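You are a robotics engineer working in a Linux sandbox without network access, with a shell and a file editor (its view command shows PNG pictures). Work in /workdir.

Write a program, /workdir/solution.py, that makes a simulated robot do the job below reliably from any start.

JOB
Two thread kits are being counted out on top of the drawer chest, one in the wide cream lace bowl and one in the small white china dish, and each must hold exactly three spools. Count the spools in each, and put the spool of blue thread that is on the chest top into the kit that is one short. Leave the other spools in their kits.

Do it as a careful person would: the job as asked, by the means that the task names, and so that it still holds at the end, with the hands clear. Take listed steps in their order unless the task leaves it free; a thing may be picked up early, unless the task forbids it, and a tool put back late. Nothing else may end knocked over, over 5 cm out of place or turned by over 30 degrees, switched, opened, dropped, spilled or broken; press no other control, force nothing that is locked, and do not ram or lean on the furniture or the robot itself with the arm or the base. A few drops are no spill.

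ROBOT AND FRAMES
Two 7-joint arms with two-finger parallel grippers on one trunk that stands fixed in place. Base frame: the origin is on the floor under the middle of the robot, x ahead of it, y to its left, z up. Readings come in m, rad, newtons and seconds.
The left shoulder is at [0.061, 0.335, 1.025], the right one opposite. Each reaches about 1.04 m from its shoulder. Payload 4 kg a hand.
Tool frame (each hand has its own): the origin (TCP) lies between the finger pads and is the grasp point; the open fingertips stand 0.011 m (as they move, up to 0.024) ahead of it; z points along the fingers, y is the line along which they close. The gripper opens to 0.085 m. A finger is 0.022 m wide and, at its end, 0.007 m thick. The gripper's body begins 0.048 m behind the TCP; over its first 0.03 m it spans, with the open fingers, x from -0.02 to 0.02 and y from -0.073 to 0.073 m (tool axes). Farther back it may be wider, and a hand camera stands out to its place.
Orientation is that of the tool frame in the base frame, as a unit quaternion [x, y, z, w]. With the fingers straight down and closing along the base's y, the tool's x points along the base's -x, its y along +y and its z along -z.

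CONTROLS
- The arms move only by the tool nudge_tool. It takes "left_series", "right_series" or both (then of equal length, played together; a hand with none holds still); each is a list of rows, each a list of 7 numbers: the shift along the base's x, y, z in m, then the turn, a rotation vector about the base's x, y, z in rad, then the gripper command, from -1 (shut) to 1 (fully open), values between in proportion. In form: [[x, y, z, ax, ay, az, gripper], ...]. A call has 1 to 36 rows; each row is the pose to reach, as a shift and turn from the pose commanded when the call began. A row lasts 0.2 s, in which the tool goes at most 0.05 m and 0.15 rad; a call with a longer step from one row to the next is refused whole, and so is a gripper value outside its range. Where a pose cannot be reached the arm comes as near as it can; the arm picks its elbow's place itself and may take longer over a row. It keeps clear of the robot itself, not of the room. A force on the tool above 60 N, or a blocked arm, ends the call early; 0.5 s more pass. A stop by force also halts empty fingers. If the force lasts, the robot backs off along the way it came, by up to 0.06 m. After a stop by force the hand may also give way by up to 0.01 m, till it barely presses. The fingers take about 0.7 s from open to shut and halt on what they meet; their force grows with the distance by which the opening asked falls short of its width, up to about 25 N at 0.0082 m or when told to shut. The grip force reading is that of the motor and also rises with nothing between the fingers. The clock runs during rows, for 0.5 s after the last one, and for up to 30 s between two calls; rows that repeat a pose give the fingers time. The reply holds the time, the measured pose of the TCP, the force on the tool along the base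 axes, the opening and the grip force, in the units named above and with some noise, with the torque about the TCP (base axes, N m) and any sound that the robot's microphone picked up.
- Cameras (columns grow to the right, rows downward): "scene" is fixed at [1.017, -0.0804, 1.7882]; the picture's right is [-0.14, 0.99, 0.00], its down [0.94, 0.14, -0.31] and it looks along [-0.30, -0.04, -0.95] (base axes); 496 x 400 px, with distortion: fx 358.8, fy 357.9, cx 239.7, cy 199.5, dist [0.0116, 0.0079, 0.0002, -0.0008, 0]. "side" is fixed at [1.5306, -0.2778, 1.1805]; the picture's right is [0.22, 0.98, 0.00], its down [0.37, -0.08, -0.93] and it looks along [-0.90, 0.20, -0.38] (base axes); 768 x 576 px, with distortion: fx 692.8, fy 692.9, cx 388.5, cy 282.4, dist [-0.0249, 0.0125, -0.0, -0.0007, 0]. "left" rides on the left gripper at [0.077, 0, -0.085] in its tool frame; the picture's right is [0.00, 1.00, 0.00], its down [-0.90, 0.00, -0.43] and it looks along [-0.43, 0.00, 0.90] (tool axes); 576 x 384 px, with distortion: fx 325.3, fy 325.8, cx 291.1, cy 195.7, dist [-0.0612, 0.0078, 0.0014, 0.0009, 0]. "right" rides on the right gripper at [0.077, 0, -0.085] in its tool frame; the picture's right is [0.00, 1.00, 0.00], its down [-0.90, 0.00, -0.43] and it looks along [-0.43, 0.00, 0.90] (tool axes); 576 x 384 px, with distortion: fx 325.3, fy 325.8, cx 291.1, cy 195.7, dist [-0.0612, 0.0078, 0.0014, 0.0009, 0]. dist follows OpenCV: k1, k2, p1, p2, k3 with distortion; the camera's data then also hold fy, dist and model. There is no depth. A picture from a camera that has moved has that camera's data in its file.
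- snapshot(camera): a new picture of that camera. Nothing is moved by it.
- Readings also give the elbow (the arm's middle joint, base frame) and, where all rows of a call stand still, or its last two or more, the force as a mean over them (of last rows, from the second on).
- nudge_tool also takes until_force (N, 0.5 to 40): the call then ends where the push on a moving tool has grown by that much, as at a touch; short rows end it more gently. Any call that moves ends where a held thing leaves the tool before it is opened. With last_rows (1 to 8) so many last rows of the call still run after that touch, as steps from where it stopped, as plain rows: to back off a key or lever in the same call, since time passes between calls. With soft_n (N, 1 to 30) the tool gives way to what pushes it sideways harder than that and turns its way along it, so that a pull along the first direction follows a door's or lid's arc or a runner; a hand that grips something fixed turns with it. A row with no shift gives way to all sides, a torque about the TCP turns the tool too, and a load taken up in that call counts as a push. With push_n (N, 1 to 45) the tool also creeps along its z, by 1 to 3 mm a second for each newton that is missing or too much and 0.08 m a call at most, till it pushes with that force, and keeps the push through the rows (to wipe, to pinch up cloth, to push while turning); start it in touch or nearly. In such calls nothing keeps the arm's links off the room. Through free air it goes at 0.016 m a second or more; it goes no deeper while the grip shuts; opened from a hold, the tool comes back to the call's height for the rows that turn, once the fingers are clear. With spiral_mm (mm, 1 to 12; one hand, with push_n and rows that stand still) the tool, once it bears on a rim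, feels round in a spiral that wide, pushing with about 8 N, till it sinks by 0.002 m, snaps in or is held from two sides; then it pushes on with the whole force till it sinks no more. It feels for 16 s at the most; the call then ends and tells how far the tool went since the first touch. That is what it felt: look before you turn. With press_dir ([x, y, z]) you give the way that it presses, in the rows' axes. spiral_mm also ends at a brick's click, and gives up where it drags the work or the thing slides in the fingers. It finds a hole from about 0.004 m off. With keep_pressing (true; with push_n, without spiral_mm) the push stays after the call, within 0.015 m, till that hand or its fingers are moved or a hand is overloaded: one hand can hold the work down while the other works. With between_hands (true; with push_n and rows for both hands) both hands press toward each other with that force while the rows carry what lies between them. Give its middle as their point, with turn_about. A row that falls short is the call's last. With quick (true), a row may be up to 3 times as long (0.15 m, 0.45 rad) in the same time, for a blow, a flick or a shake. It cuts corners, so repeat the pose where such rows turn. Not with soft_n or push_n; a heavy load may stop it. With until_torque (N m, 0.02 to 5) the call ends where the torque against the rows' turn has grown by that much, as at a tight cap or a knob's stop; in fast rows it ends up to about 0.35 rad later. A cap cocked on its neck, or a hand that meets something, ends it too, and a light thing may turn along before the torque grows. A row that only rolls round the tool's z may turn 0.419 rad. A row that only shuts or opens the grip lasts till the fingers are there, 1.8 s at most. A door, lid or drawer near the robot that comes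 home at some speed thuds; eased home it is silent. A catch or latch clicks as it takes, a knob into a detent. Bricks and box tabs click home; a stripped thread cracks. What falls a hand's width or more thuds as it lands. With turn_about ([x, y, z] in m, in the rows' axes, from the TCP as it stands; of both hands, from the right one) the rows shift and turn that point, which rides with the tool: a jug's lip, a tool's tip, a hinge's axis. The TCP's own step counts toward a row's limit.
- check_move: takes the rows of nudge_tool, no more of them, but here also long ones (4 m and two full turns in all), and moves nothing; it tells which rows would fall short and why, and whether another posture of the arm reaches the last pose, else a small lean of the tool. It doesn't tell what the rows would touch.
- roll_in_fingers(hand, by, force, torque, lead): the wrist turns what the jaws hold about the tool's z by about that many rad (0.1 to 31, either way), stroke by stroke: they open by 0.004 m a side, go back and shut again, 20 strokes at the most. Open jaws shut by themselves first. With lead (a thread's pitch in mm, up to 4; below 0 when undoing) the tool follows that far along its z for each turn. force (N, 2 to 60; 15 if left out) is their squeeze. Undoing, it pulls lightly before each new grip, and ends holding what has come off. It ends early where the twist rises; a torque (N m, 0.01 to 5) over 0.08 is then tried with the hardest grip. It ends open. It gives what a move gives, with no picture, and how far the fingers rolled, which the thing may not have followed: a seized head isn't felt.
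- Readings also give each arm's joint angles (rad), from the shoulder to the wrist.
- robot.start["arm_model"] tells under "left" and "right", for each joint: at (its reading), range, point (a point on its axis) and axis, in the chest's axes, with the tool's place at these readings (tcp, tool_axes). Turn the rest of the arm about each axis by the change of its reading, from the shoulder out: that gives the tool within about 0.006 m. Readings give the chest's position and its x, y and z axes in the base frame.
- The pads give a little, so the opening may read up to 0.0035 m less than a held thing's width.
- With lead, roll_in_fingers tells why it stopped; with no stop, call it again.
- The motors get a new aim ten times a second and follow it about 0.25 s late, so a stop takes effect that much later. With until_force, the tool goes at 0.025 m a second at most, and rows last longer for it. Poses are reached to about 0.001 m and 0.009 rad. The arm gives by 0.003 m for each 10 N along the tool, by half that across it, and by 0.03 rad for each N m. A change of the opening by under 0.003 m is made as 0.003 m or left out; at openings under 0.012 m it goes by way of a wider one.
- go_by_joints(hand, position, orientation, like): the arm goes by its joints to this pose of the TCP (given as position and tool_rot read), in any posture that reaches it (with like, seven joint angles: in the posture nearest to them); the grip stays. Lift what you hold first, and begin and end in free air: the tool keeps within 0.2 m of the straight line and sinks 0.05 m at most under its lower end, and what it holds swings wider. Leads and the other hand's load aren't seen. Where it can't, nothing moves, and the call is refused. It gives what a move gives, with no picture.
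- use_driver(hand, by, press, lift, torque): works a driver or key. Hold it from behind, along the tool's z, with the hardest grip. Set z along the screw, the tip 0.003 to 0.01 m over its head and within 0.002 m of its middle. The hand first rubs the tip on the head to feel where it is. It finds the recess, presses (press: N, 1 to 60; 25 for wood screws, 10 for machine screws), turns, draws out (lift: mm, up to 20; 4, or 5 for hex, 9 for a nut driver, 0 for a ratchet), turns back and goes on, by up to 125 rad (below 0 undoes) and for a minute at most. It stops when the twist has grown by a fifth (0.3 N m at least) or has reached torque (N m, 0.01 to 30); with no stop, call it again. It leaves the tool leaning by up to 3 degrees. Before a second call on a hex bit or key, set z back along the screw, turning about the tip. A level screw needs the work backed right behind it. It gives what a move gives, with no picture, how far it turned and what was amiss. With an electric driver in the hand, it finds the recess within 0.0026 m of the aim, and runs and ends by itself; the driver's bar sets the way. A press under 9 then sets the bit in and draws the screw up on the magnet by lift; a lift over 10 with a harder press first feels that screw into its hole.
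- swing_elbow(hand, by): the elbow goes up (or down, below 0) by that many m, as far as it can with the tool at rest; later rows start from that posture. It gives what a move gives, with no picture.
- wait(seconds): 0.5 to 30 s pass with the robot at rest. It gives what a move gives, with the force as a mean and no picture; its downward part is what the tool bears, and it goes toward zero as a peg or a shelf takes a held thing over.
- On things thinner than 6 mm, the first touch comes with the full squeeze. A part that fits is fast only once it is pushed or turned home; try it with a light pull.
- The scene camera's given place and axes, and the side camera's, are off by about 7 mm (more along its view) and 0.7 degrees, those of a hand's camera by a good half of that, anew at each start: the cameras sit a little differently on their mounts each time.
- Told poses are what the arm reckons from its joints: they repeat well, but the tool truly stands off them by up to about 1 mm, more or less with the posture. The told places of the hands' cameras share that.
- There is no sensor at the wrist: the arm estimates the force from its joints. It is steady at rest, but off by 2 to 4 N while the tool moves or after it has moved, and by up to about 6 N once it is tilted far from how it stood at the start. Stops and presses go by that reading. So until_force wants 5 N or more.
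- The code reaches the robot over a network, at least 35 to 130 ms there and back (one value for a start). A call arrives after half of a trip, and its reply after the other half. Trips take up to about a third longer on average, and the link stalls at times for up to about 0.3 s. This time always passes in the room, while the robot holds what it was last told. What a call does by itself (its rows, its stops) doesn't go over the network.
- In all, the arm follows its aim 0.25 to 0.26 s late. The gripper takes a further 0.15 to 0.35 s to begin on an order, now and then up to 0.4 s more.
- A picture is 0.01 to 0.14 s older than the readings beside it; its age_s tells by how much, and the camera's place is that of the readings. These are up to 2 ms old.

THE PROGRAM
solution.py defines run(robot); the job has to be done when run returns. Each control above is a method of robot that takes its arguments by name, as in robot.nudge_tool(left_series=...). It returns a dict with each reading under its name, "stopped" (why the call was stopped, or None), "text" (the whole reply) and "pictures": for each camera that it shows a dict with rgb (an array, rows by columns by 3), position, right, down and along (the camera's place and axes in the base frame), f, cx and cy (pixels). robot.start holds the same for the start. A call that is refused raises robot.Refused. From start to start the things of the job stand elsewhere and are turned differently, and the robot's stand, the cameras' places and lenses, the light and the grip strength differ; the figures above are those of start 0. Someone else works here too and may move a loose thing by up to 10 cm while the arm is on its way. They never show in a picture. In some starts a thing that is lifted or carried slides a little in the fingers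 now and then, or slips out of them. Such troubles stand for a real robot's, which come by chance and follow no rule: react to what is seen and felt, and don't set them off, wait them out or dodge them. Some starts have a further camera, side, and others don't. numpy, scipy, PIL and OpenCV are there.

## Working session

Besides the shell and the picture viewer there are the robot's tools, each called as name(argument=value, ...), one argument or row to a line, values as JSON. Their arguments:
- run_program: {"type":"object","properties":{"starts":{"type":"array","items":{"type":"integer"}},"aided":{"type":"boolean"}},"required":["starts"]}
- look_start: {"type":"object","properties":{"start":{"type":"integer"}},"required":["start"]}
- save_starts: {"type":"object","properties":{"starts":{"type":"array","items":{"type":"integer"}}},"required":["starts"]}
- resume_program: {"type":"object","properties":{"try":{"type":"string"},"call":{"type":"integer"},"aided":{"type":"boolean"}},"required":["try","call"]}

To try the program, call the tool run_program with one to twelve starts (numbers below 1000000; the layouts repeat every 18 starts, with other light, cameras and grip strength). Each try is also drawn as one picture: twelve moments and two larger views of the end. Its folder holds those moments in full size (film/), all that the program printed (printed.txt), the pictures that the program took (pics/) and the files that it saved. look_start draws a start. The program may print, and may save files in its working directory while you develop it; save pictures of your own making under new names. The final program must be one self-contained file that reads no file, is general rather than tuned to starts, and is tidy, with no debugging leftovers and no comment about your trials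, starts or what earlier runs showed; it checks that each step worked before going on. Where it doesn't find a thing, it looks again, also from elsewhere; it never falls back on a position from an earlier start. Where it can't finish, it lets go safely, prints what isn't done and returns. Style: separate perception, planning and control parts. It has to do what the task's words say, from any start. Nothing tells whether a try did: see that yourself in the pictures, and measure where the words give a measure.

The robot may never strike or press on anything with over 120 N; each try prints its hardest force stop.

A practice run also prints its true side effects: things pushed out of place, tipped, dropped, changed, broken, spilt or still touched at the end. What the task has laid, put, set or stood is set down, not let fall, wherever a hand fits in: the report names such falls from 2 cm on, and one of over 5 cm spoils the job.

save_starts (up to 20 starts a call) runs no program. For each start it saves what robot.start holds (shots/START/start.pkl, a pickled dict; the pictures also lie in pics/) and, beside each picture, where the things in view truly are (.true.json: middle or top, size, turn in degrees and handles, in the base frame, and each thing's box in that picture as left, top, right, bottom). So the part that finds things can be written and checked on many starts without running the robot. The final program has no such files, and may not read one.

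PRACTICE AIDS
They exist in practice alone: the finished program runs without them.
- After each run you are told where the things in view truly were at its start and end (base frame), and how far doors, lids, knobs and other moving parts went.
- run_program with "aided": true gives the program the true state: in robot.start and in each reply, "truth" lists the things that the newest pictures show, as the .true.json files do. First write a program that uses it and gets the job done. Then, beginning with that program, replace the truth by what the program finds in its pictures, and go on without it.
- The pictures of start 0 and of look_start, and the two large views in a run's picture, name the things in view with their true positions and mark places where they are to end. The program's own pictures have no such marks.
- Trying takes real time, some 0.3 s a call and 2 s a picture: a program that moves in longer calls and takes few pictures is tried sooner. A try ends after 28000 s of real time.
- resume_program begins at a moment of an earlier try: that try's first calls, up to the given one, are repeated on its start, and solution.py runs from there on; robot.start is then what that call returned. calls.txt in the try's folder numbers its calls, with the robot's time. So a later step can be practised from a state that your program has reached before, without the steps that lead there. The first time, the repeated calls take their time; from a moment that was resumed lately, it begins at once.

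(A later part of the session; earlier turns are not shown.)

View /workdir/dev/scene0.png

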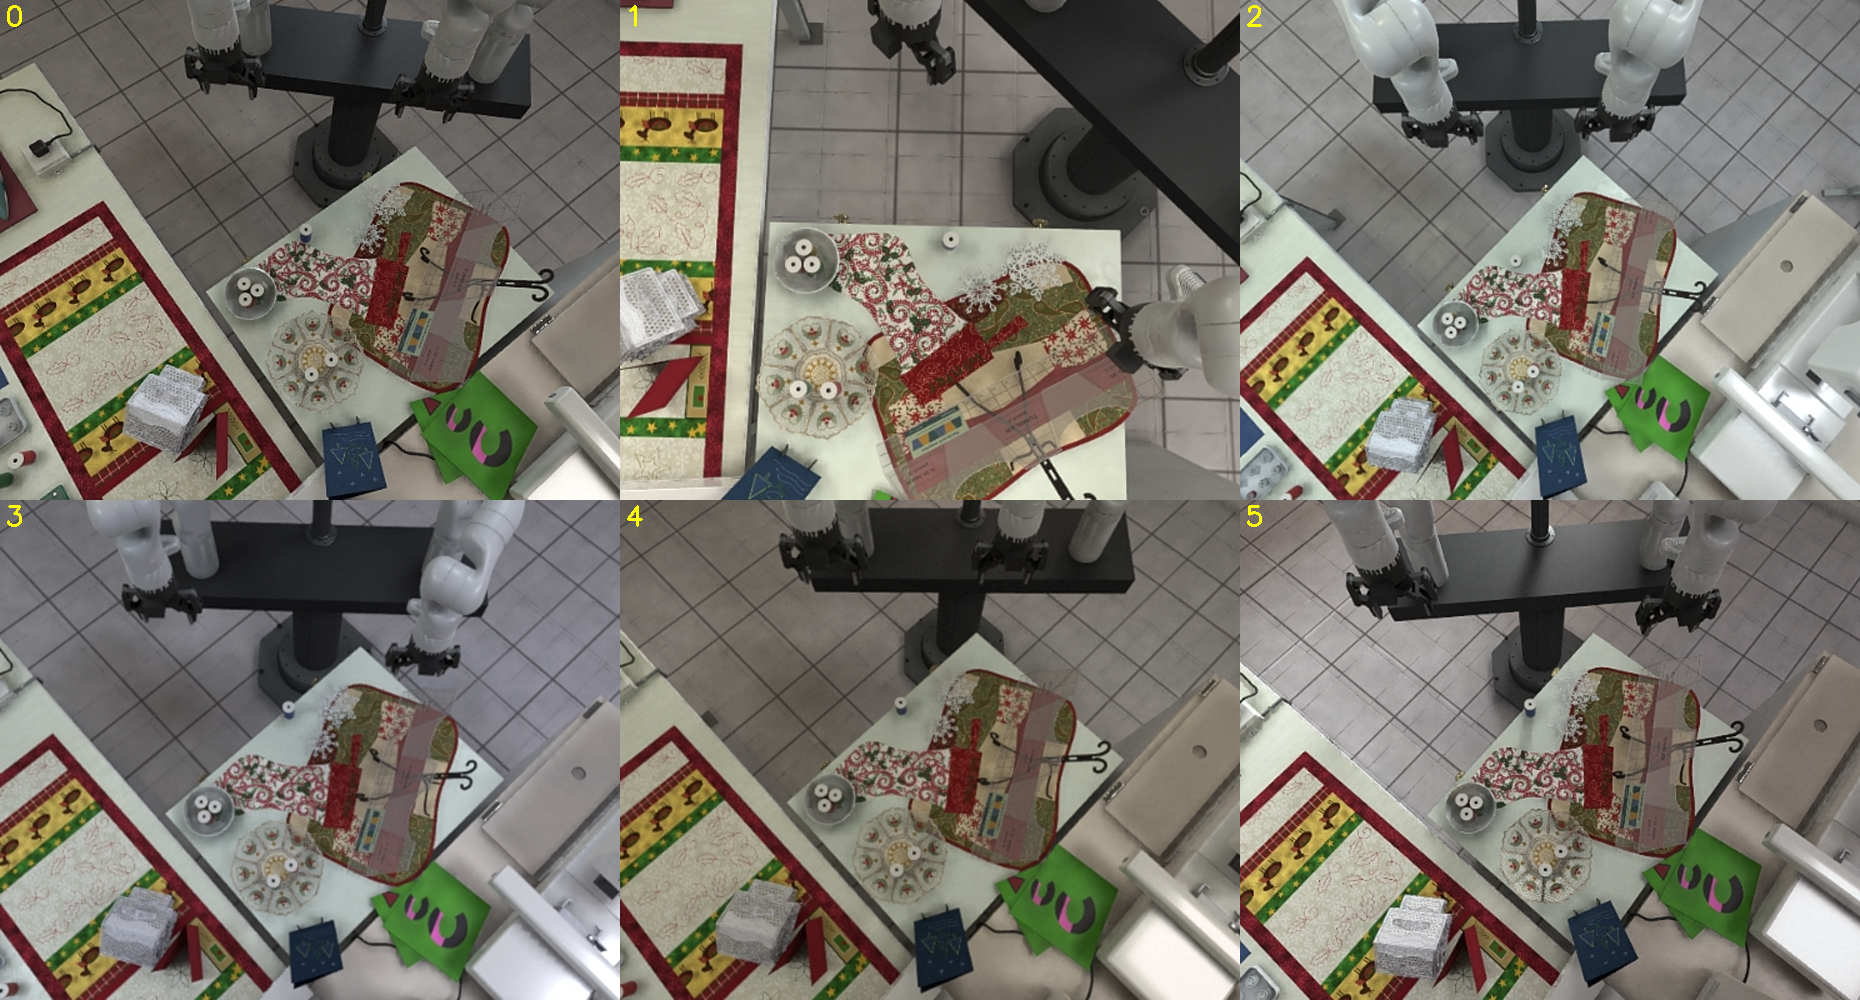

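View /workdir/dev/scene1.png

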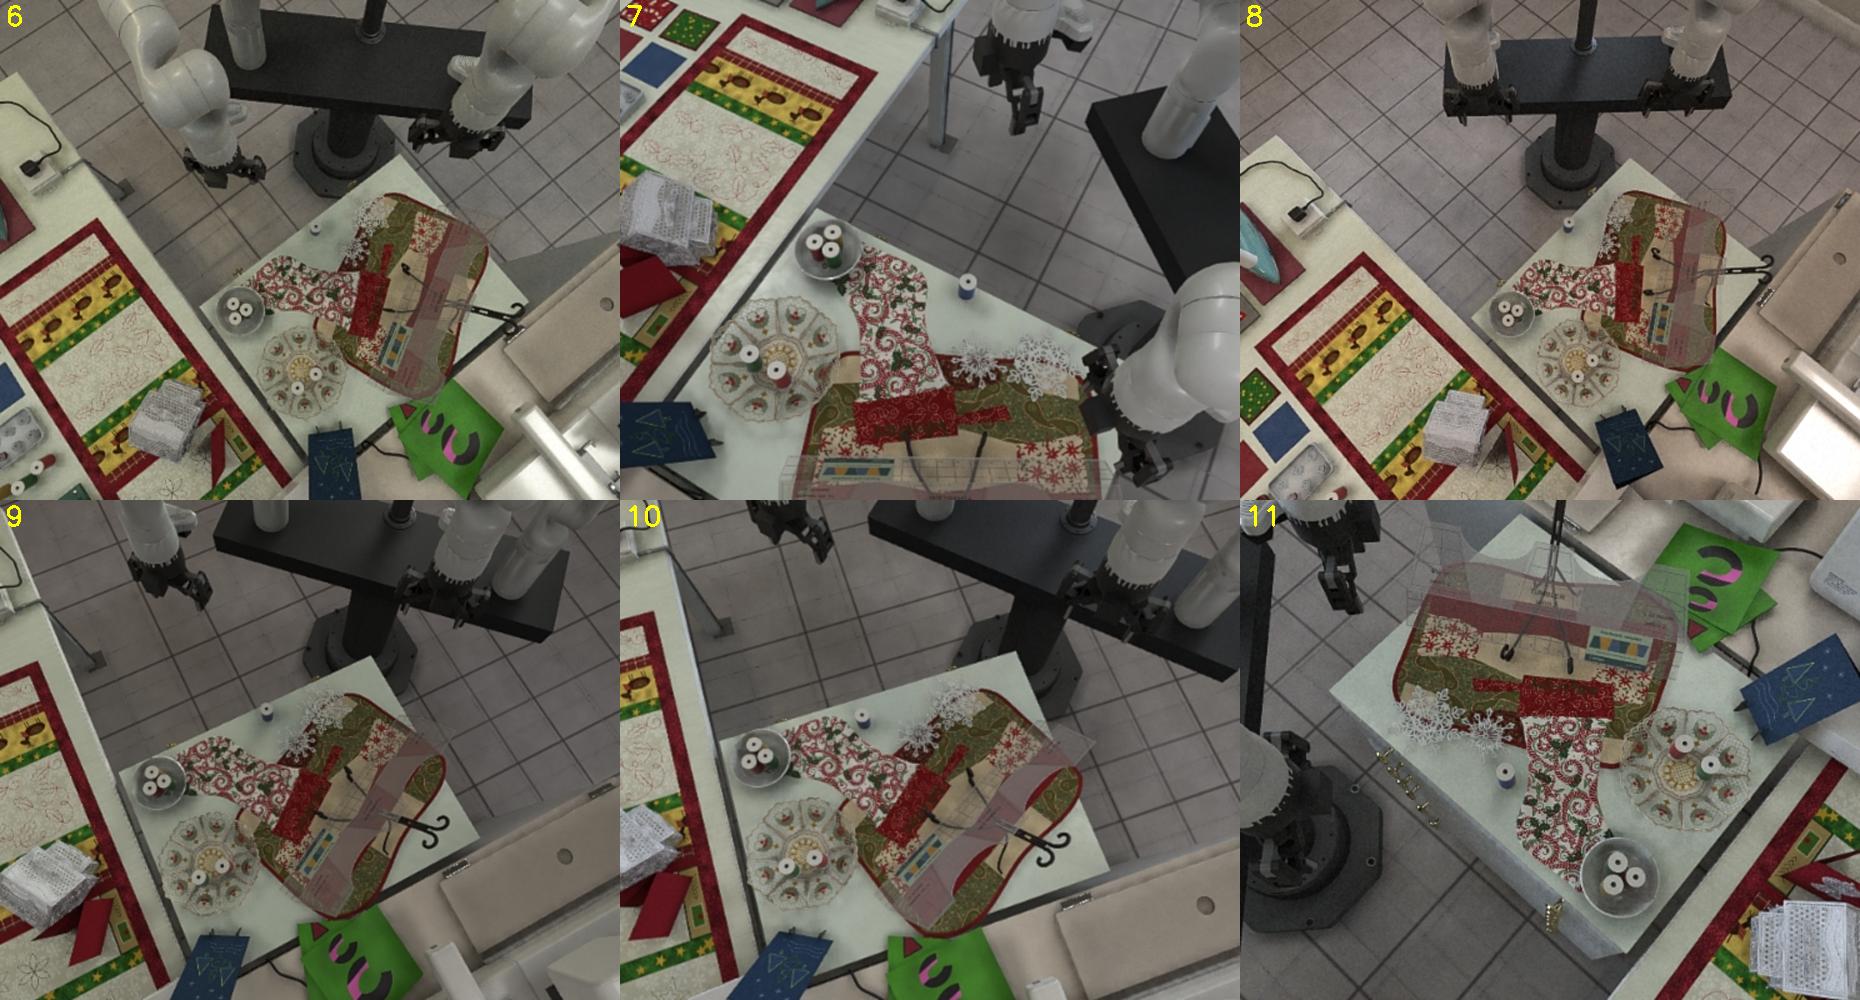

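View /workdir/dev/scene2.png

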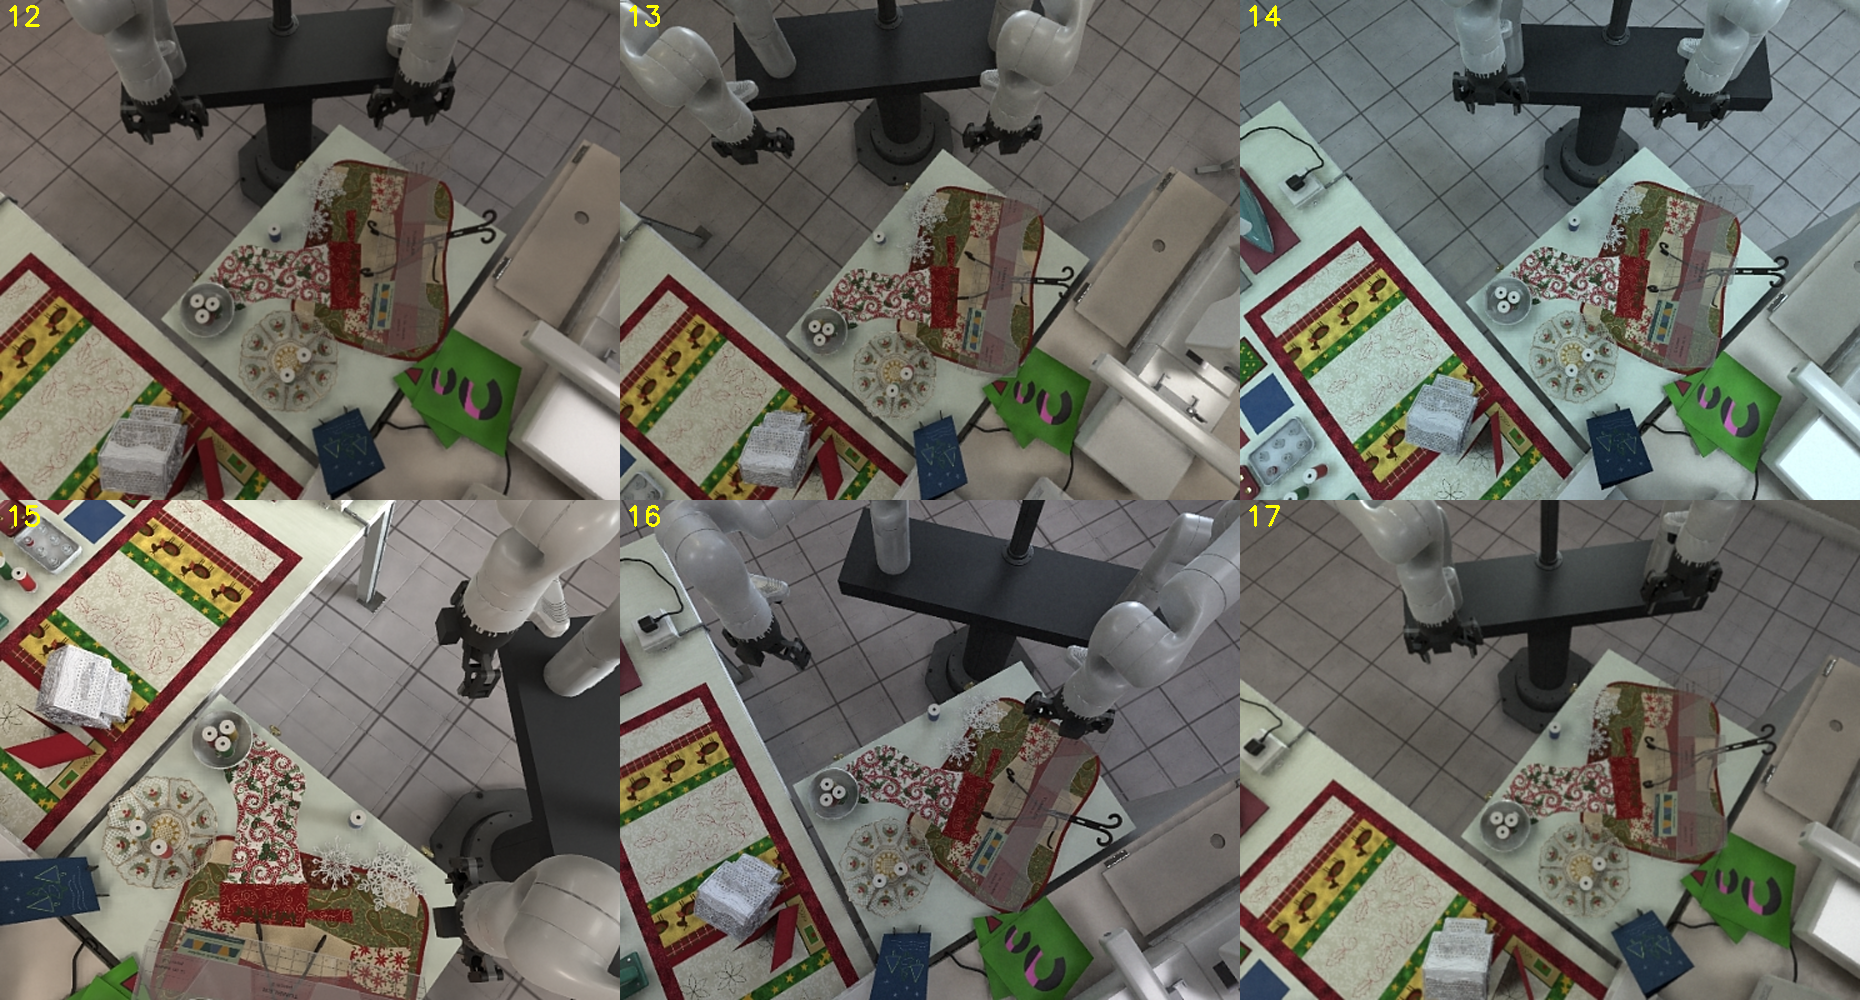

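```bash
cd /workdir; cat > dev/common.py <<'E'
import pickle, cv2, numpy as np, json, glob
def load(s): return pickle.load(open(f'/workdir/shots/{s}/start.pkl','rb'))
def truth(s):
    seen={}
    for f in glob.glob(f'/workdir/shots/{s}/pics/*.true.json'):
        for t in json.load(open(f))['things']:
            seen[(t['name'],tuple(t['centre']))]=t
    return list(seen.values())
def proj(p,P):
    P=np.atleast_2d(P)-p['position']
    x=P@p['right'];y=P@p['down'];z=P@p['along']
    x=x/z;y=y/z
    k1,k2,p1,p2,k3=p.get('dist',[0]*5)
    r2=x*x+y*y
    k=1+k1*r2+k2*r2**2+k3*r2**3
    xd=x*k+2*p1*x*y+p2*(r2+2*x*x); yd=y*k+p1*(r2+2*y*y)+2*p2*x*y
    return np.c_[p['f']*xd+p['cx'],p.get('fy',p['f'])*yd+p['cy']]
def ortho(p,x0,x1,y0,y1,z,res):
    xs=np.arange(x0,x1,res);ys=np.arange(y0,y1,res)
    X,Y=np.meshgrid(xs,ys,indexing='ij')
    uv=proj(p,np.c_[X.ravel(),Y.ravel(),np.full(X.size,z)]).astype(np.float32)
    return cv2.remap(p['rgb'],uv[:,0].reshape(X.shape),uv[:,1].reshape(X.shape),cv2.INTER_CUBIC)
E
python3 -c "
import sys; sys.path.insert(0,'dev')
from common import *
ims=[]
for s in range(12):
    d=load(s)
    b=[t for t in truth(s) if t['name']=='lace bowl'][0]['centre']
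    im=ortho(d['pictures']['scene'],b[0]-0.45,b[0]+0.15,b[1]-0.28,b[1]+0.17,0.8,0.001)[:,:,::-1].copy()
    cv2.putText(im,str(s),(5,25),0,0.9,(0,255,255),2)
    ims.append(im[:600,:450])
cv2.imwrite('dev/o.png',np.vstack([np.hstack(ims[:4]),np.hstack(ims[4:8])]))
ims=[]
for s in [1,2,3,7,10,16]:
    d=load(s); p=d['pictures']['side']; print(p['position'],p['f'],p['rgb'].shape)
    ims.append(cv2.resize(p['rgb'][:,:,::-1],(640,480)))
cv2.imwrite('dev/side.png',np.vstack([np.hstack(ims[:3]),np.hstack(ims[3:])]))
"
```

```text
[ 1.4381 -0.4957  1.0897] 756.0 (576, 768, 3)
[ 1.3753 -0.5742  1.1183] 756.0 (576, 768, 3)
[ 1.5858 -0.8559  1.2327] 756.0 (576, 768, 3)
[ 1.3343 -1.0049  1.3693] 756.0 (576, 768, 3)
[ 1.3668 -0.7109  1.1761] 756.0 (576, 768, 3)
[ 1.1133 -0.792   1.2137] 698.2 (576, 768, 3)
```

View /workdir/dev/o.png

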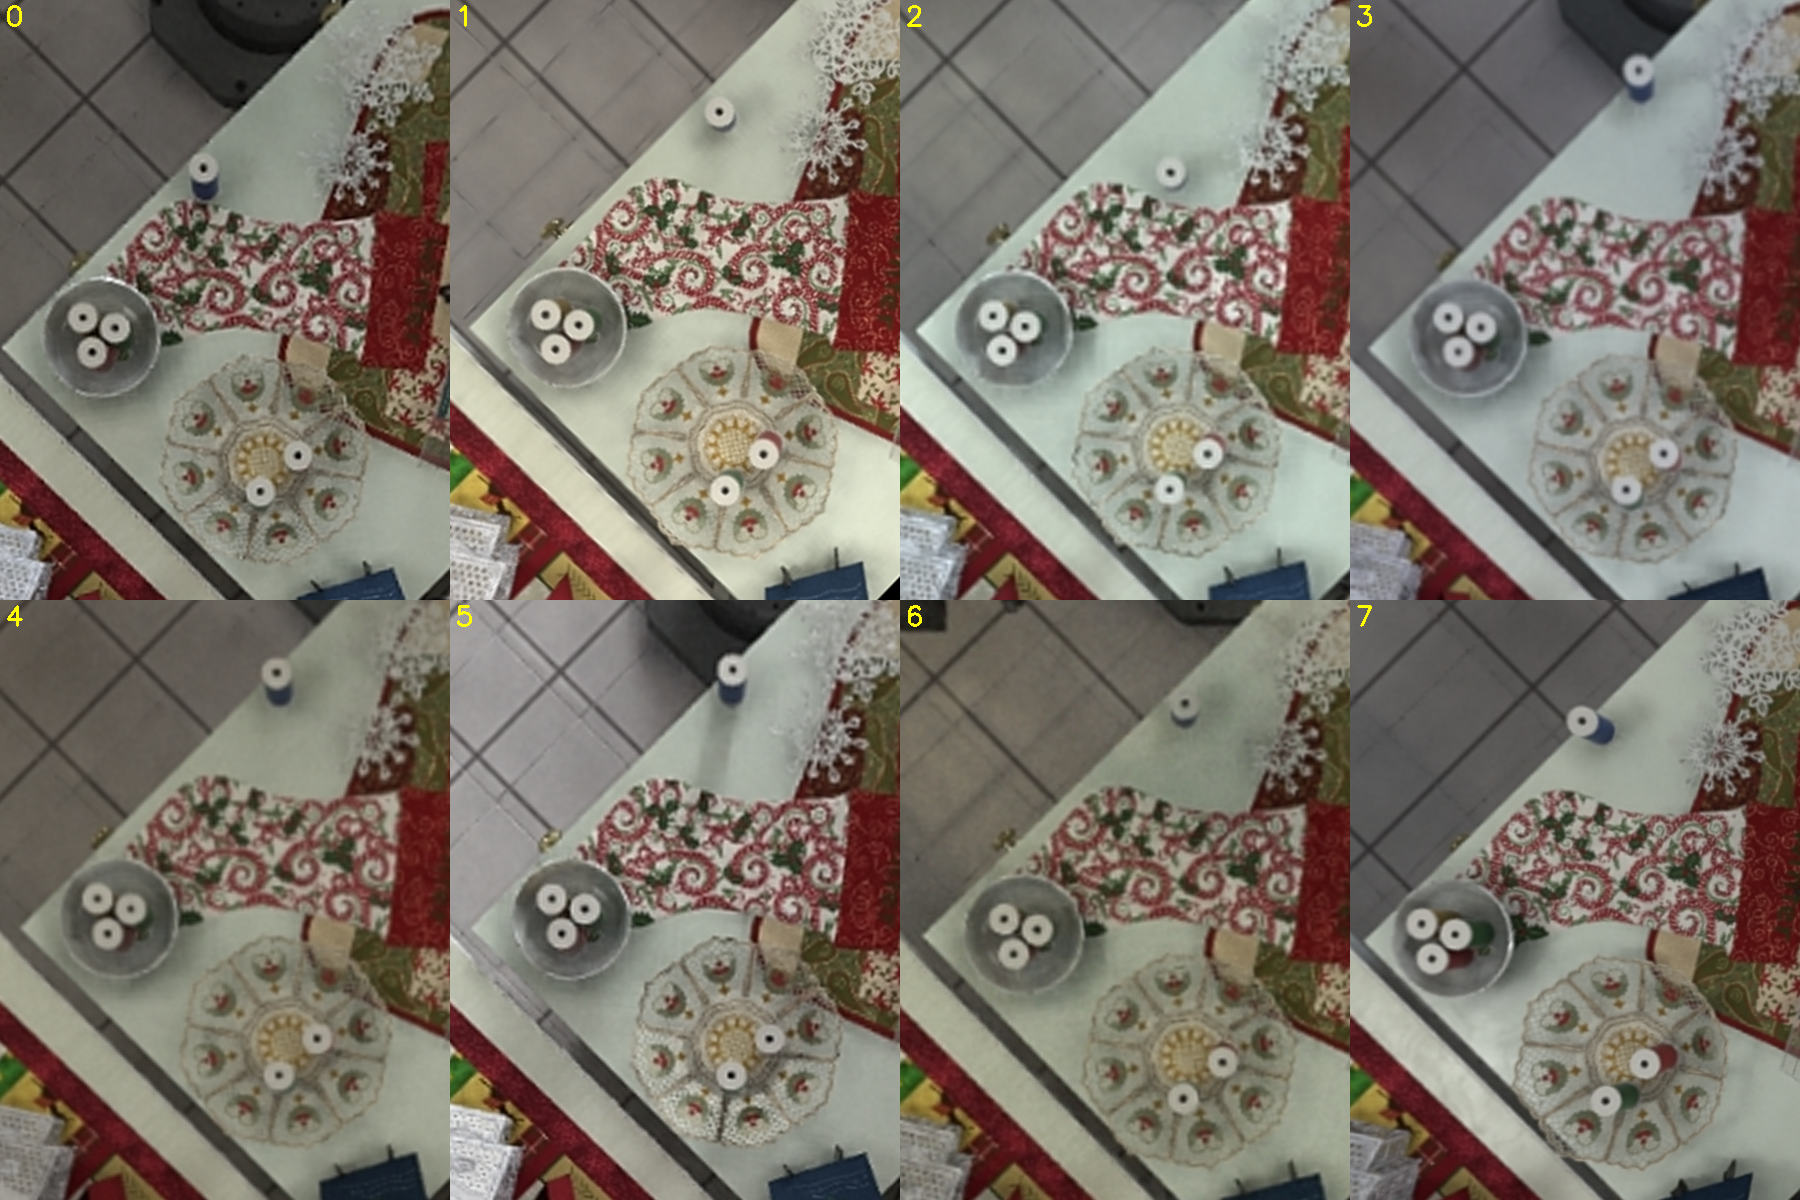

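View /workdir/dev/side.png

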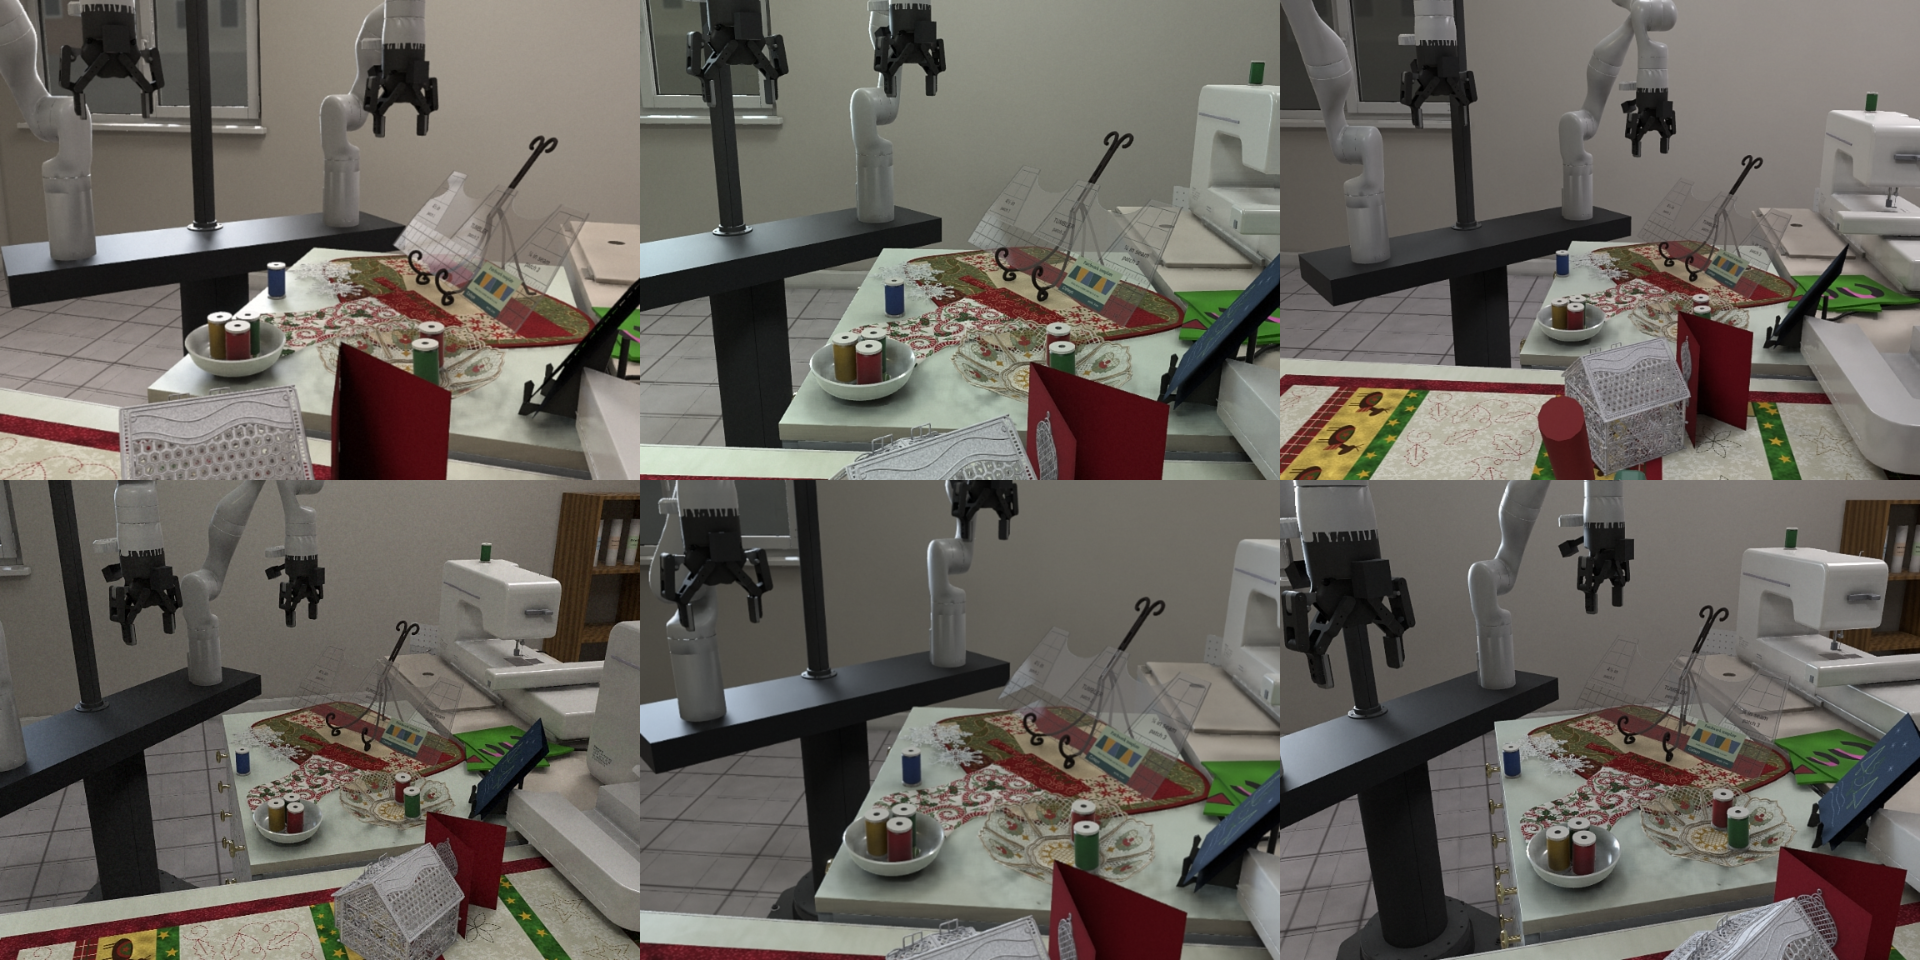

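```bash
cd /workdir; cat > solution.py <<'E'
import numpy as np, pickle
from scipy.spatial.transform import Rotation as Rot

def tool_rot(heading, tilt):
    h=np.array([np.cos(heading),np.sin(heading),0]); up=np.array([0,0,1.])
    z=h*np.sin(tilt)-up*np.cos(tilt); x=h*np.cos(tilt)+up*np.sin(tilt)
    return Rot.from_matrix(np.c_[x,np.cross(z,x),z])

class Arm:
    def __init__(s,robot,side):
        s.robot=robot; s.side=side; s.last=robot.start; s.grip=1.0
    @property
    def p(s): return np.array(s.last[s.side+'_position'])
    @property
    def R(s): return Rot.from_quat(s.last[s.side+'_tool_rot'])
    def rows(s,p,R,step=0.04,turn=0.12):
        d=np.array(p)-s.p; w=(R*s.R.inv()).as_rotvec()
        n=max(1,int(np.ceil(max(np.linalg.norm(d)/step,np.linalg.norm(w)/turn))))
        return [[*(d*k/n),*(w*k/n),s.grip] for k in range(1,n+1)]
    def go(s,p,R=None,step=0.04,turn=0.12,**kw):
        R=s.R if R is None else R
        rows=s.rows(p,R,step,turn)
        s.last=s.robot.nudge_tool(**{s.side+'_series':[list(map(float,r)) for r in rows[:36]]},**kw)
        print('go',np.round(p,3),'err',np.round(s.p-p,4),round((R*s.R.inv()).magnitude(),4),s.last['stopped'],list(s.last['pictures']),s.last[s.side+'_joint angles'],s.last[s.side+'_contact_force'],s.last[s.side+'_opening'],s.last['t'])
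    def jaws(s,opening):
        s.grip=opening/0.085*2-1
        s.last=s.robot.nudge_tool(**{s.side+'_series':[[0,0,0,0,0,0,s.grip]]})
        print(s.last['text'])

def run(robot):
    T=robot.start['truth']
    print(T)
    sp=[np.array(t['centre']) for t in T if t['name']=='thread spool' and t['centre'][2]<0.79][0]
    bowl=[np.array(t['centre']) for t in T if t['name']=='lace bowl'][0]
    dish=bowl+[-0.124,-0.166,0]
    L=Arm(robot,'left'); A=Arm(robot,'right')
    L.go([0.40,0.32,1.15])
    def snap(c='right'):
        r=robot.snapshot(camera=c); return r
    def cam_at(target,dist,heading,tilt,below=0.0):
        R=tool_rot(heading,tilt)
        a=np.arctan2(0.43,0.90)+below
        along=R.apply([-np.sin(a),0,np.cos(a)])
        return np.array(target)-dist*along-R.apply([0.077,0,-0.085]),R
    rad=np.radians
    A.go(*cam_at(dish,0.33,rad(10),rad(50),-0.15)); r=snap(); print(r['text'])
    print(robot.check_move(right_series=A.rows(*cam_at(bowl,0.30,rad(15),rad(30),-0.1)))) 
    print(robot.check_move(right_series=A.rows(*cam_at(bowl,0.30,rad(15),rad(50),-0.1)))) 
    A.go(*cam_at(bowl,0.30,rad(15),rad(50),-0.1)); snap()
    A.go(*cam_at(bowl,0.22,rad(20),rad(50),0.0)); snap()
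    A.go(*cam_at(bowl,0.25,rad(20),rad(70),0.0)); snap(); snap('side')
    A.go(*cam_at(sp,0.28,rad(50),rad(50),-0.1)); snap()
    R=tool_rot(rad(50),rad(50)); z=R.apply([0,0,1])
    g=sp+[0,0,0.008]
    A.go(g-0.07*z,R); r=snap(); print(r['truth'])
    sp=[np.array(t['centre']) for t in r['truth'] if t['name']=='thread spool' and t['centre'][2]<0.79][0]
    g=sp+[0,0,0.008]
    A.go(g-0.07*z,R)
    A.go(g,R,step=0.02); snap()
    A.jaws(0.0); snap(); snap('side')
    A.go(g+[0,0,0.05],R,step=0.02); r=snap(); print(r['truth'])
    R2=tool_rot(rad(25),rad(50))
    q=bowl+[-0.015,-0.015,0]; q[2]=g[2]+0.05
    A.go(q,R2); r=snap(); print(r['truth'])
    q[2]=g[2]+0.015
    A.go(q,R2,step=0.02); r=snap(); snap('side')
    q[2]=g[2]-0.002
    A.go(q,R2,step=0.002,until_force=5); r=snap(); print(r['truth']); print(A.last['text'])
    A.jaws(0.042); snap(); snap('side')
    A.go(A.p-0.07*R2.apply([0,0,1]),R2,step=0.015); r=snap(); print(r['truth'])
    A.go(*cam_at(bowl,0.30,rad(15),rad(50),-0.1)); snap()
E
```

```text
(no output)
```

run_program(
  starts=[0],
  aided=true,
)

```text
start 0: the program ran to its end; ended at 37 s after 38 calls; force stops 0; side effects: none; picture: runs/002_start0/film.png
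truly, at the start (base frame, m): thread spool middle [0.645, -0.104, 0.787], turned 122.0 degrees; lace bowl middle [0.934, -0.042, 0.778], turned -33.0 degrees; large lace snowflake middle [0.515, 0.078, 0.763], turned -33.0 degrees; small lace snowflake middle [0.615, 0.044, 0.763], turned -40.0 degrees; tumbler ruler middle [0.73, 0.237, 0.859], turned -17.0 degrees; wrought easel middle [0.737, 0.249, 0.887], turned -17.0 degrees; quilted placemat middle [0.709, 0.182, 0.761], its own corners [[0.457, 0.14, 0.762], [0.825, -0.028, 0.762], [0.966, 0.235, 0.762], [0.59, 0.392, 0.762]], 100% lying open; christmas stocking middle [0.75, -0.043, 0.762], its own corners [[0.596, 0.128, 0.763], [0.776, -0.237, 0.762], [0.838, 0.126, 0.763], [0.685, 0.153, 0.764]], 100% lying open; thread spool middle [0.796, -0.222, 0.796], turned -44.0 degrees; top chest drawer middle [0.698, 0.034, 0.684], slid to 0.0 (shut 0.0, open 0.344); thread spool middle [0.806, -0.191, 0.796], turned -45.0 degrees; bead dish middle [0.81, -0.208, 0.779], turned -45.0 degrees
truly, at the end (base frame, m): thread spool middle [0.92, -0.057, 0.789], turned 97.0 degrees; lace bowl middle [0.934, -0.042, 0.778], turned -33.0 degrees; thread spool middle [0.806, -0.191, 0.796], turned -45.0 degrees; christmas stocking middle [0.75, -0.043, 0.762], its own corners [[0.596, 0.128, 0.763], [0.776, -0.237, 0.762], [0.838, 0.126, 0.763], [0.685, 0.153, 0.764]], 100% lying open; thread spool middle [0.829, -0.213, 0.795], turned -45.0 degrees; thread spool middle [0.796, -0.222, 0.796], turned -44.0 degrees; bead dish middle [0.81, -0.208, 0.779], turned -45.0 degrees; thread spool middle [0.931, -0.009, 0.79], turned -47.0 degrees; thread spool middle [0.97, -0.047, 0.79], turned -45.0 degrees; small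 lace snowflake middle [0.615, 0.044, 0.763], turned -40.0 degrees; top chest drawer middle [0.698, 0.034, 0.684], slid to 0.0 (shut 0.0, open 0.344); quilted placemat middle [0.709, 0.182, 0.761], its own corners [[0.457, 0.14, 0.762], [0.825, -0.028, 0.762], [0.966, 0.235, 0.762], [0.59, 0.392, 0.762]], 100% lying open; tumbler ruler middle [0.73, 0.237, 0.859], turned -17.0 degrees; stitched card middle [1.113, 0.047, 0.858], turned -73.0 degrees; wrought easel middle [0.737, 0.249, 0.887], turned -17.0 degrees; small easel middle [1.091, 0.05, 0.815], turned -70.0 degrees
truly, parts that move: top chest drawer slides from 0 (shut) to 344 (open) mm: 0 at the start, 0 to 0 on the way, 0 at the end; second chest drawer slides from 0 (shut) to 344 (open) mm: 0 at the start, 0 to 0 on the way, 0 at the end; third chest drawer slides from 0 (shut) to 344 (open) mm: 0 at the start, 0 to 0 on the way, 0 at the end
19]}, {'name': 'thread spool', 'centre': [0.97, -0.047, 0.79], 'size': [0.031, 0.03, 0.054], 'yaw': -45.0, 'tilt': 5, 'foot_top_z': [0.762, 0.819]}, {'name': 'thread spool', 'centre': [0.806, -0.191, 0.796], 'size': [0.031, 0.03, 0.054], 'yaw': -45.0, 'tilt': 1, 'foot_top_z': [0.768, 0.823]}, {'name': 'thread spool', 'centre': [0.829, -0.213, 0.795], 'size': [0.031, 0.03, 0.054], 'yaw': -45.0, 'tilt': 4, 'foot_top_z': [0.766, 0.823]}, {'name': 'bead dish', 'centre': [0.81, -0.208, 0.779], 'size': [0.12, 0.117, 0.037], 'yaw': -45.0, 'tilt': 3, 'foot_top_z': [0.758, 0.801]}, {'name': 'christmas stocking', 'centre': [0.75, -0.043, 0.762], 'corners': [[0.838, 0.126, 0.763], [0.596, 0.154, 0.763], [0.675, -0.157, 0.762], [0.798, -0.235, 0.762]], 'top_z': 0.769, 'own_corners': [[0.596, 0.128, 0.763], [0.776, -0.237, 0.762], [0.838, 0.126, 0.763], [0.685, 0.153, 0.764]],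 'lies_open': 1.0}, {'name': 'thread spool', 'centre': [0.796, -0.222, 0.796], 'size': [0.031, 0.03, 0.054], 'yaw': -44.0, 'tilt': 2, 'foot_top_z': [0.769, 0.824]}, {'name': 'top chest drawer', 'centre': [0.698, 0.034, 0.684], 'handles': [[0.43, 0.035, 0.71], [0.709, -0.243, 0.71]], 'moves': 'slides', 'axis': [-0.71, -0.71, 0.0], 'now': 0.0, 'shut_open': [0.0, 0.344]}, {'name': 'small easel', 'centre': [1.091, 0.05, 0.815], 'size': [0.062, 0.092, 0.11], 'yaw': -70.0, 'tilt': 0, 'foot_top_z': [0.76, 0.87]}, {'name': 'stitched card', 'centre': [1.113, 0.047, 0.858], 'size': [0.104, 0.015, 0.183], 'yaw': -73.0, 'tilt': 32, 'foot_top_z': [0.77, 0.945]}, {'name': 'lace card', 'centre': [1.14, -0.223, 0.819], 'size': [0.112, 0.095, 0.145], 'yaw': -45.0, 'tilt': 0, 'foot_top_z': [0.747, 0.891]}, {'name': 'small lace snowflake', 'centre': [0.615, 0.044, 0.763], 'size': [0.1, 0.087, 0.002], 'yaw': -40.0, 'tilt': 1, 'foot_top_z': [0.76, 0.767]}, {'name': 'second chest drawer', 'centre': [0.698, 0.034, 0.601], 'handles': [[0.43, 0.035, 0.628], [0.709, -0.243, 0.628]], 'moves': 'slides', 'axis': [-0.71, -0.71, 0.0], 'now': 0.0, 'shut_open': [0.0, 0.344]}, {'name': 'quilted placemat', 'centre': [0.709, 0.182, 0.761], 'corners': [[0.961, 0.248, 0.762], [0.548, 0.383, 0.761], [0.464, 0.116, 0.762], [0.849, -0.02, 0.762]], 'top_z': 0.762, 'own_corners': [[0.457, 0.14, 0.762], [0.825, -0.028, 0.762], [0.966, 0.235, 0.762], [0.59, 0.392, 0.762]], 'lies_open': 1.0}]
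go [ 0.803 -0.077  0.924] err [ 0.0003 -0.0012  0.0001] 0.0039 None [] [0.436, 0.801, 0.152, 1.443, -0.581, 0.038, 0.452] [3.0, -0.9, -0.7] 0.0416 36.9
```

```bash
cd /workdir/runs/002_start0; ls . pics film; cut -c1-260 printed.txt | grep -v "^\[{" | grep -v "^left"; cat calls.txt | cut -c1-150 | head -12
```

```text
.:
calls.txt
film
film.png
pics
printed.txt
solution.py

film:
00_0s.png
01_8s.png
02_8s.png
03_14s.png
04_14s.png
05_20s.png
06_20s.png
07_26s.png
08_26s.png
09_33s.png
10_33s.png
11_37s.png

pics:
000_left.json
000_left.png
000_right.json
000_right.png
000_scene.json
000_scene.png
000_side.json
000_side.png
004_right.json
004_right.png
008_right.json
008_right.png
010_right.json
010_right.png
013_right.json
013_right.png
014_side.json
014_side.png
016_right.json
016_right.png
018_right.json
018_right.png
022_right.json
022_right.png
024_right.json
024_right.png
025_side.json
025_side.png
027_right.json
027_right.png
030_right.json
030_right.png
032_right.json
032_right.png
033_side.json
033_side.png
035_right.json
035_right.png
038_right.json
038_right.png
039_side.json
039_side.png
041_right.json
041_right.png
043_right.json
043_right.png
go [0.4  0.32 1.15] err [ 0.     -0.0003  0.0004] 0.0 None [] [-0.473, 0.089, -0.555, 1.447, 0.045, 1.62, 3.063] [-0.1, 1.3, -0.7] 0.0853 2.2
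go [ 0.648 -0.237  0.941] err [-0.0002 -0.0005 -0.0002] 0.0064 None [] [-0.222, 0.515, -0.496, 2.089, -0.567, -0.353, 0.691] [1.5, 0.8, 0.5] 0.0853 7.8
taken
{'stopped': None, 'text': 'every row is in reach', 'every row is in reach': '', 'truth': [{'name': 'thread spool', 'centre': [0.645, -0.104, 0.787], 'size': [0.031, 0.03, 0.054], 'yaw': 122.0, 'tilt': 2, 'foot_top_z': [0.76, 0.815]}, {'name': 'lace bowl', 'cen
{'stopped': None, 'text': 'every row is in reach', 'every row is in reach': '', 'truth': [{'name': 'thread spool', 'centre': [0.645, -0.104, 0.787], 'size': [0.031, 0.03, 0.054], 'yaw': 122.0, 'tilt': 2, 'foot_top_z': [0.76, 0.815]}, {'name': 'lace bowl', 'cen
go [ 0.803 -0.077  0.924] err [0.0009 0.0002 0.0008] 0.0032 None [] [0.468, 0.805, 0.201, 1.445, -0.979, 0.052, 0.826] [3.6, -1.6, 0.6] 0.0853 10.0
go [ 0.863 -0.068  0.865] err [-0.0006  0.0003 -0.0005] 0.0051 None [] [0.337, 1.004, 0.072, 1.208, -0.918, 0.093, 0.904] [2.8, -0.9, -0.4] 0.0853 11.5
go [ 0.82  -0.084  0.855] err [ 0.0001  0.0005 -0.0001] 0.0041 None [] [-0.218, 1.311, -0.935, 1.599, -0.185, -0.785, 1.042] [4.0, -0.4, 0.2] 0.0853 14.2
go [ 0.565 -0.2    0.915] err [ 0.0004 -0.0017  0.0005] 0.0094 None [] [-0.873, 0.85, -1.098, 2.103, -0.033, 0.023, 1.08] [2.5, -1.3, -2.6] 0.0853 17.4
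go [ 0.611 -0.145  0.84 ] err [-0.0001  0.0011 -0.0007] 0.0015 None [] [-0.579, 1.012, -0.911, 2.011, -0.019, -0.175, 1.079] [3.4, -1.9, -0.7] 0.0853 18.9
go [ 0.611 -0.145  0.84 ] err [-0.     -0.0003  0.0005] 0.0044 None [] [-0.581, 1.009, -0.913, 2.011, -0.019, -0.171, 1.079] [3.4, -2.2, -1.8] 0.0853 19.8
go [ 0.645 -0.104  0.795] err [ 0.0002  0.0003 -0.0002] 0.001 None [] [-0.435, 1.133, -0.855, 1.88, -0.084, -0.215, 1.152] [3.1, -1.2, -0.9] 0.0853 21.2
t: 22.8
right_position: [0.6449, -0.1039, 0.7952]
right_tool_rot: [0.821, 0.383, 0.383, -0.179]
right_contact_force: [2.9, -1.3, -1.0]
right_mean force: [3.0, -1.28, -1.12]
right_wrist_torque: [0.12, 0.1, 0.16]
right_opening: 0.0304
right_grasp_force: 24.7
right_joint angles: [-0.435, 1.131, -0.855, 1.88, -0.084, -0.216, 1.152]
right_elbow: [0.4, -0.4968, 1.2081]
right joints allow a turn about the tool's z of: [6.109, -4.712]
chest position: [0.0003, 0.0001, 1.0249]
chest axes: [[1.0, 0.0, 0.0], [0.0, 1.0, 0.0], [0.0, 0.0, 1.0]]
go [ 0.645 -0.104  0.845] err [ 0.      0.     -0.0006] 0.0027 None [] [-0.442, 1.007, -0.869, 1.881, -0.127, -0.129, 1.103] [3.0, 0.1, -1.5] 0.0304 24.2
go [ 0.919 -0.057  0.845] err [0.0001 0.0001 0.0003] 0.0069 None [] [0.236, 1.173, -0.058, 0.881, -0.454, 0.248, 0.599] [2.8, -0.6, -1.8] 0.0304 26.5
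go [ 0.919 -0.057  0.81 ] err [-0.0005  0.0002  0.0003] 0.007 None [] [0.241, 1.225, -0.065, 0.878, -0.45, 0.201, 0.604] [3.3, -0.7, -1.2] 0.0304 28.4
go [ 0.919 -0.057  0.793] err [ 0.0004 -0.0002  0.0041] 0.0045 None [] [0.227, 1.25, -0.093, 0.869, -0.447, 0.183, 0.62] [1.9, -0.8, 2.6] 0.0304 31.0
t: 31.0
right_position: [0.9194, -0.0572, 0.7971]
right_tool_rot: [0.885, 0.194, 0.412, -0.092]
right_contact_force: [1.9, -0.8, 2.6]
right_wrist_torque: [0.02, 0.38, 0.09]
right_opening: 0.0304
right_grasp_force: 24.9
right_joint angles: [0.227, 1.25, -0.093, 0.869, -0.447, 0.183, 0.62]
right_elbow: [0.4499, -0.245, 1.158]
right joints allow a turn about the tool's z of: [4.189, -3.491]
chest position: [0.0002, 0.0001, 1.0249]
chest axes: [[1.0, 0.0, 0.0001], [0.0, 1.0, 0.0], [-0.0001, 0.0, 1.0]]
t: 32.9
right_position: [0.9191, -0.0574, 0.7967]
right_tool_rot: [0.886, 0.194, 0.412, -0.091]
right_contact_force: [3.4, -0.6, -1.4]
right_mean force: [3.4, -0.52, -1.14]
right_wrist_torque: [0.06, 0.28, 0.07]
right_opening: 0.0416
right_grasp_force: 0.0
right_joint angles: [0.227, 1.25, -0.093, 0.869, -0.447, 0.187, 0.618]
right_elbow: [0.4499, -0.245, 1.158]
right joints allow a turn about the tool's z of: [4.189, -3.491]
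chest position: [0.0003, 0.0001, 1.0249]
chest axes: [[1.0, 0.0, 0.0], [0.0, 1.0, 0.0], [0.0, 0.0, 1.0]]
go [ 0.871 -0.08   0.842] err [-0.0001  0.0005 -0.0037] 0.0058 None [] [0.14, 1.075, -0.218, 1.169, -0.417, 0.063, 0.686] [2.9, -0.1, 0.3] 0.0416 34.8
go [ 0.803 -0.077  0.924] err [ 0.0003 -0.0012  0.0001] 0.0039 None [] [0.436, 0.801, 0.152, 1.443, -0.581, 0.038, 0.452] [3.0, -0.9, -0.7] 0.0416 36.9
1 2.2 s nudge_tool
2 7.8 s nudge_tool
3 7.9 s snapshot
4 8.1 s check_move
5 8.2 s check_move
6 10.0 s nudge_tool
7 10.1 s snapshot
8 11.5 s nudge_tool
9 11.6 s snapshot
10 14.2 s nudge_tool
11 14.3 s snapshot
12 14.4 s snapshot
```

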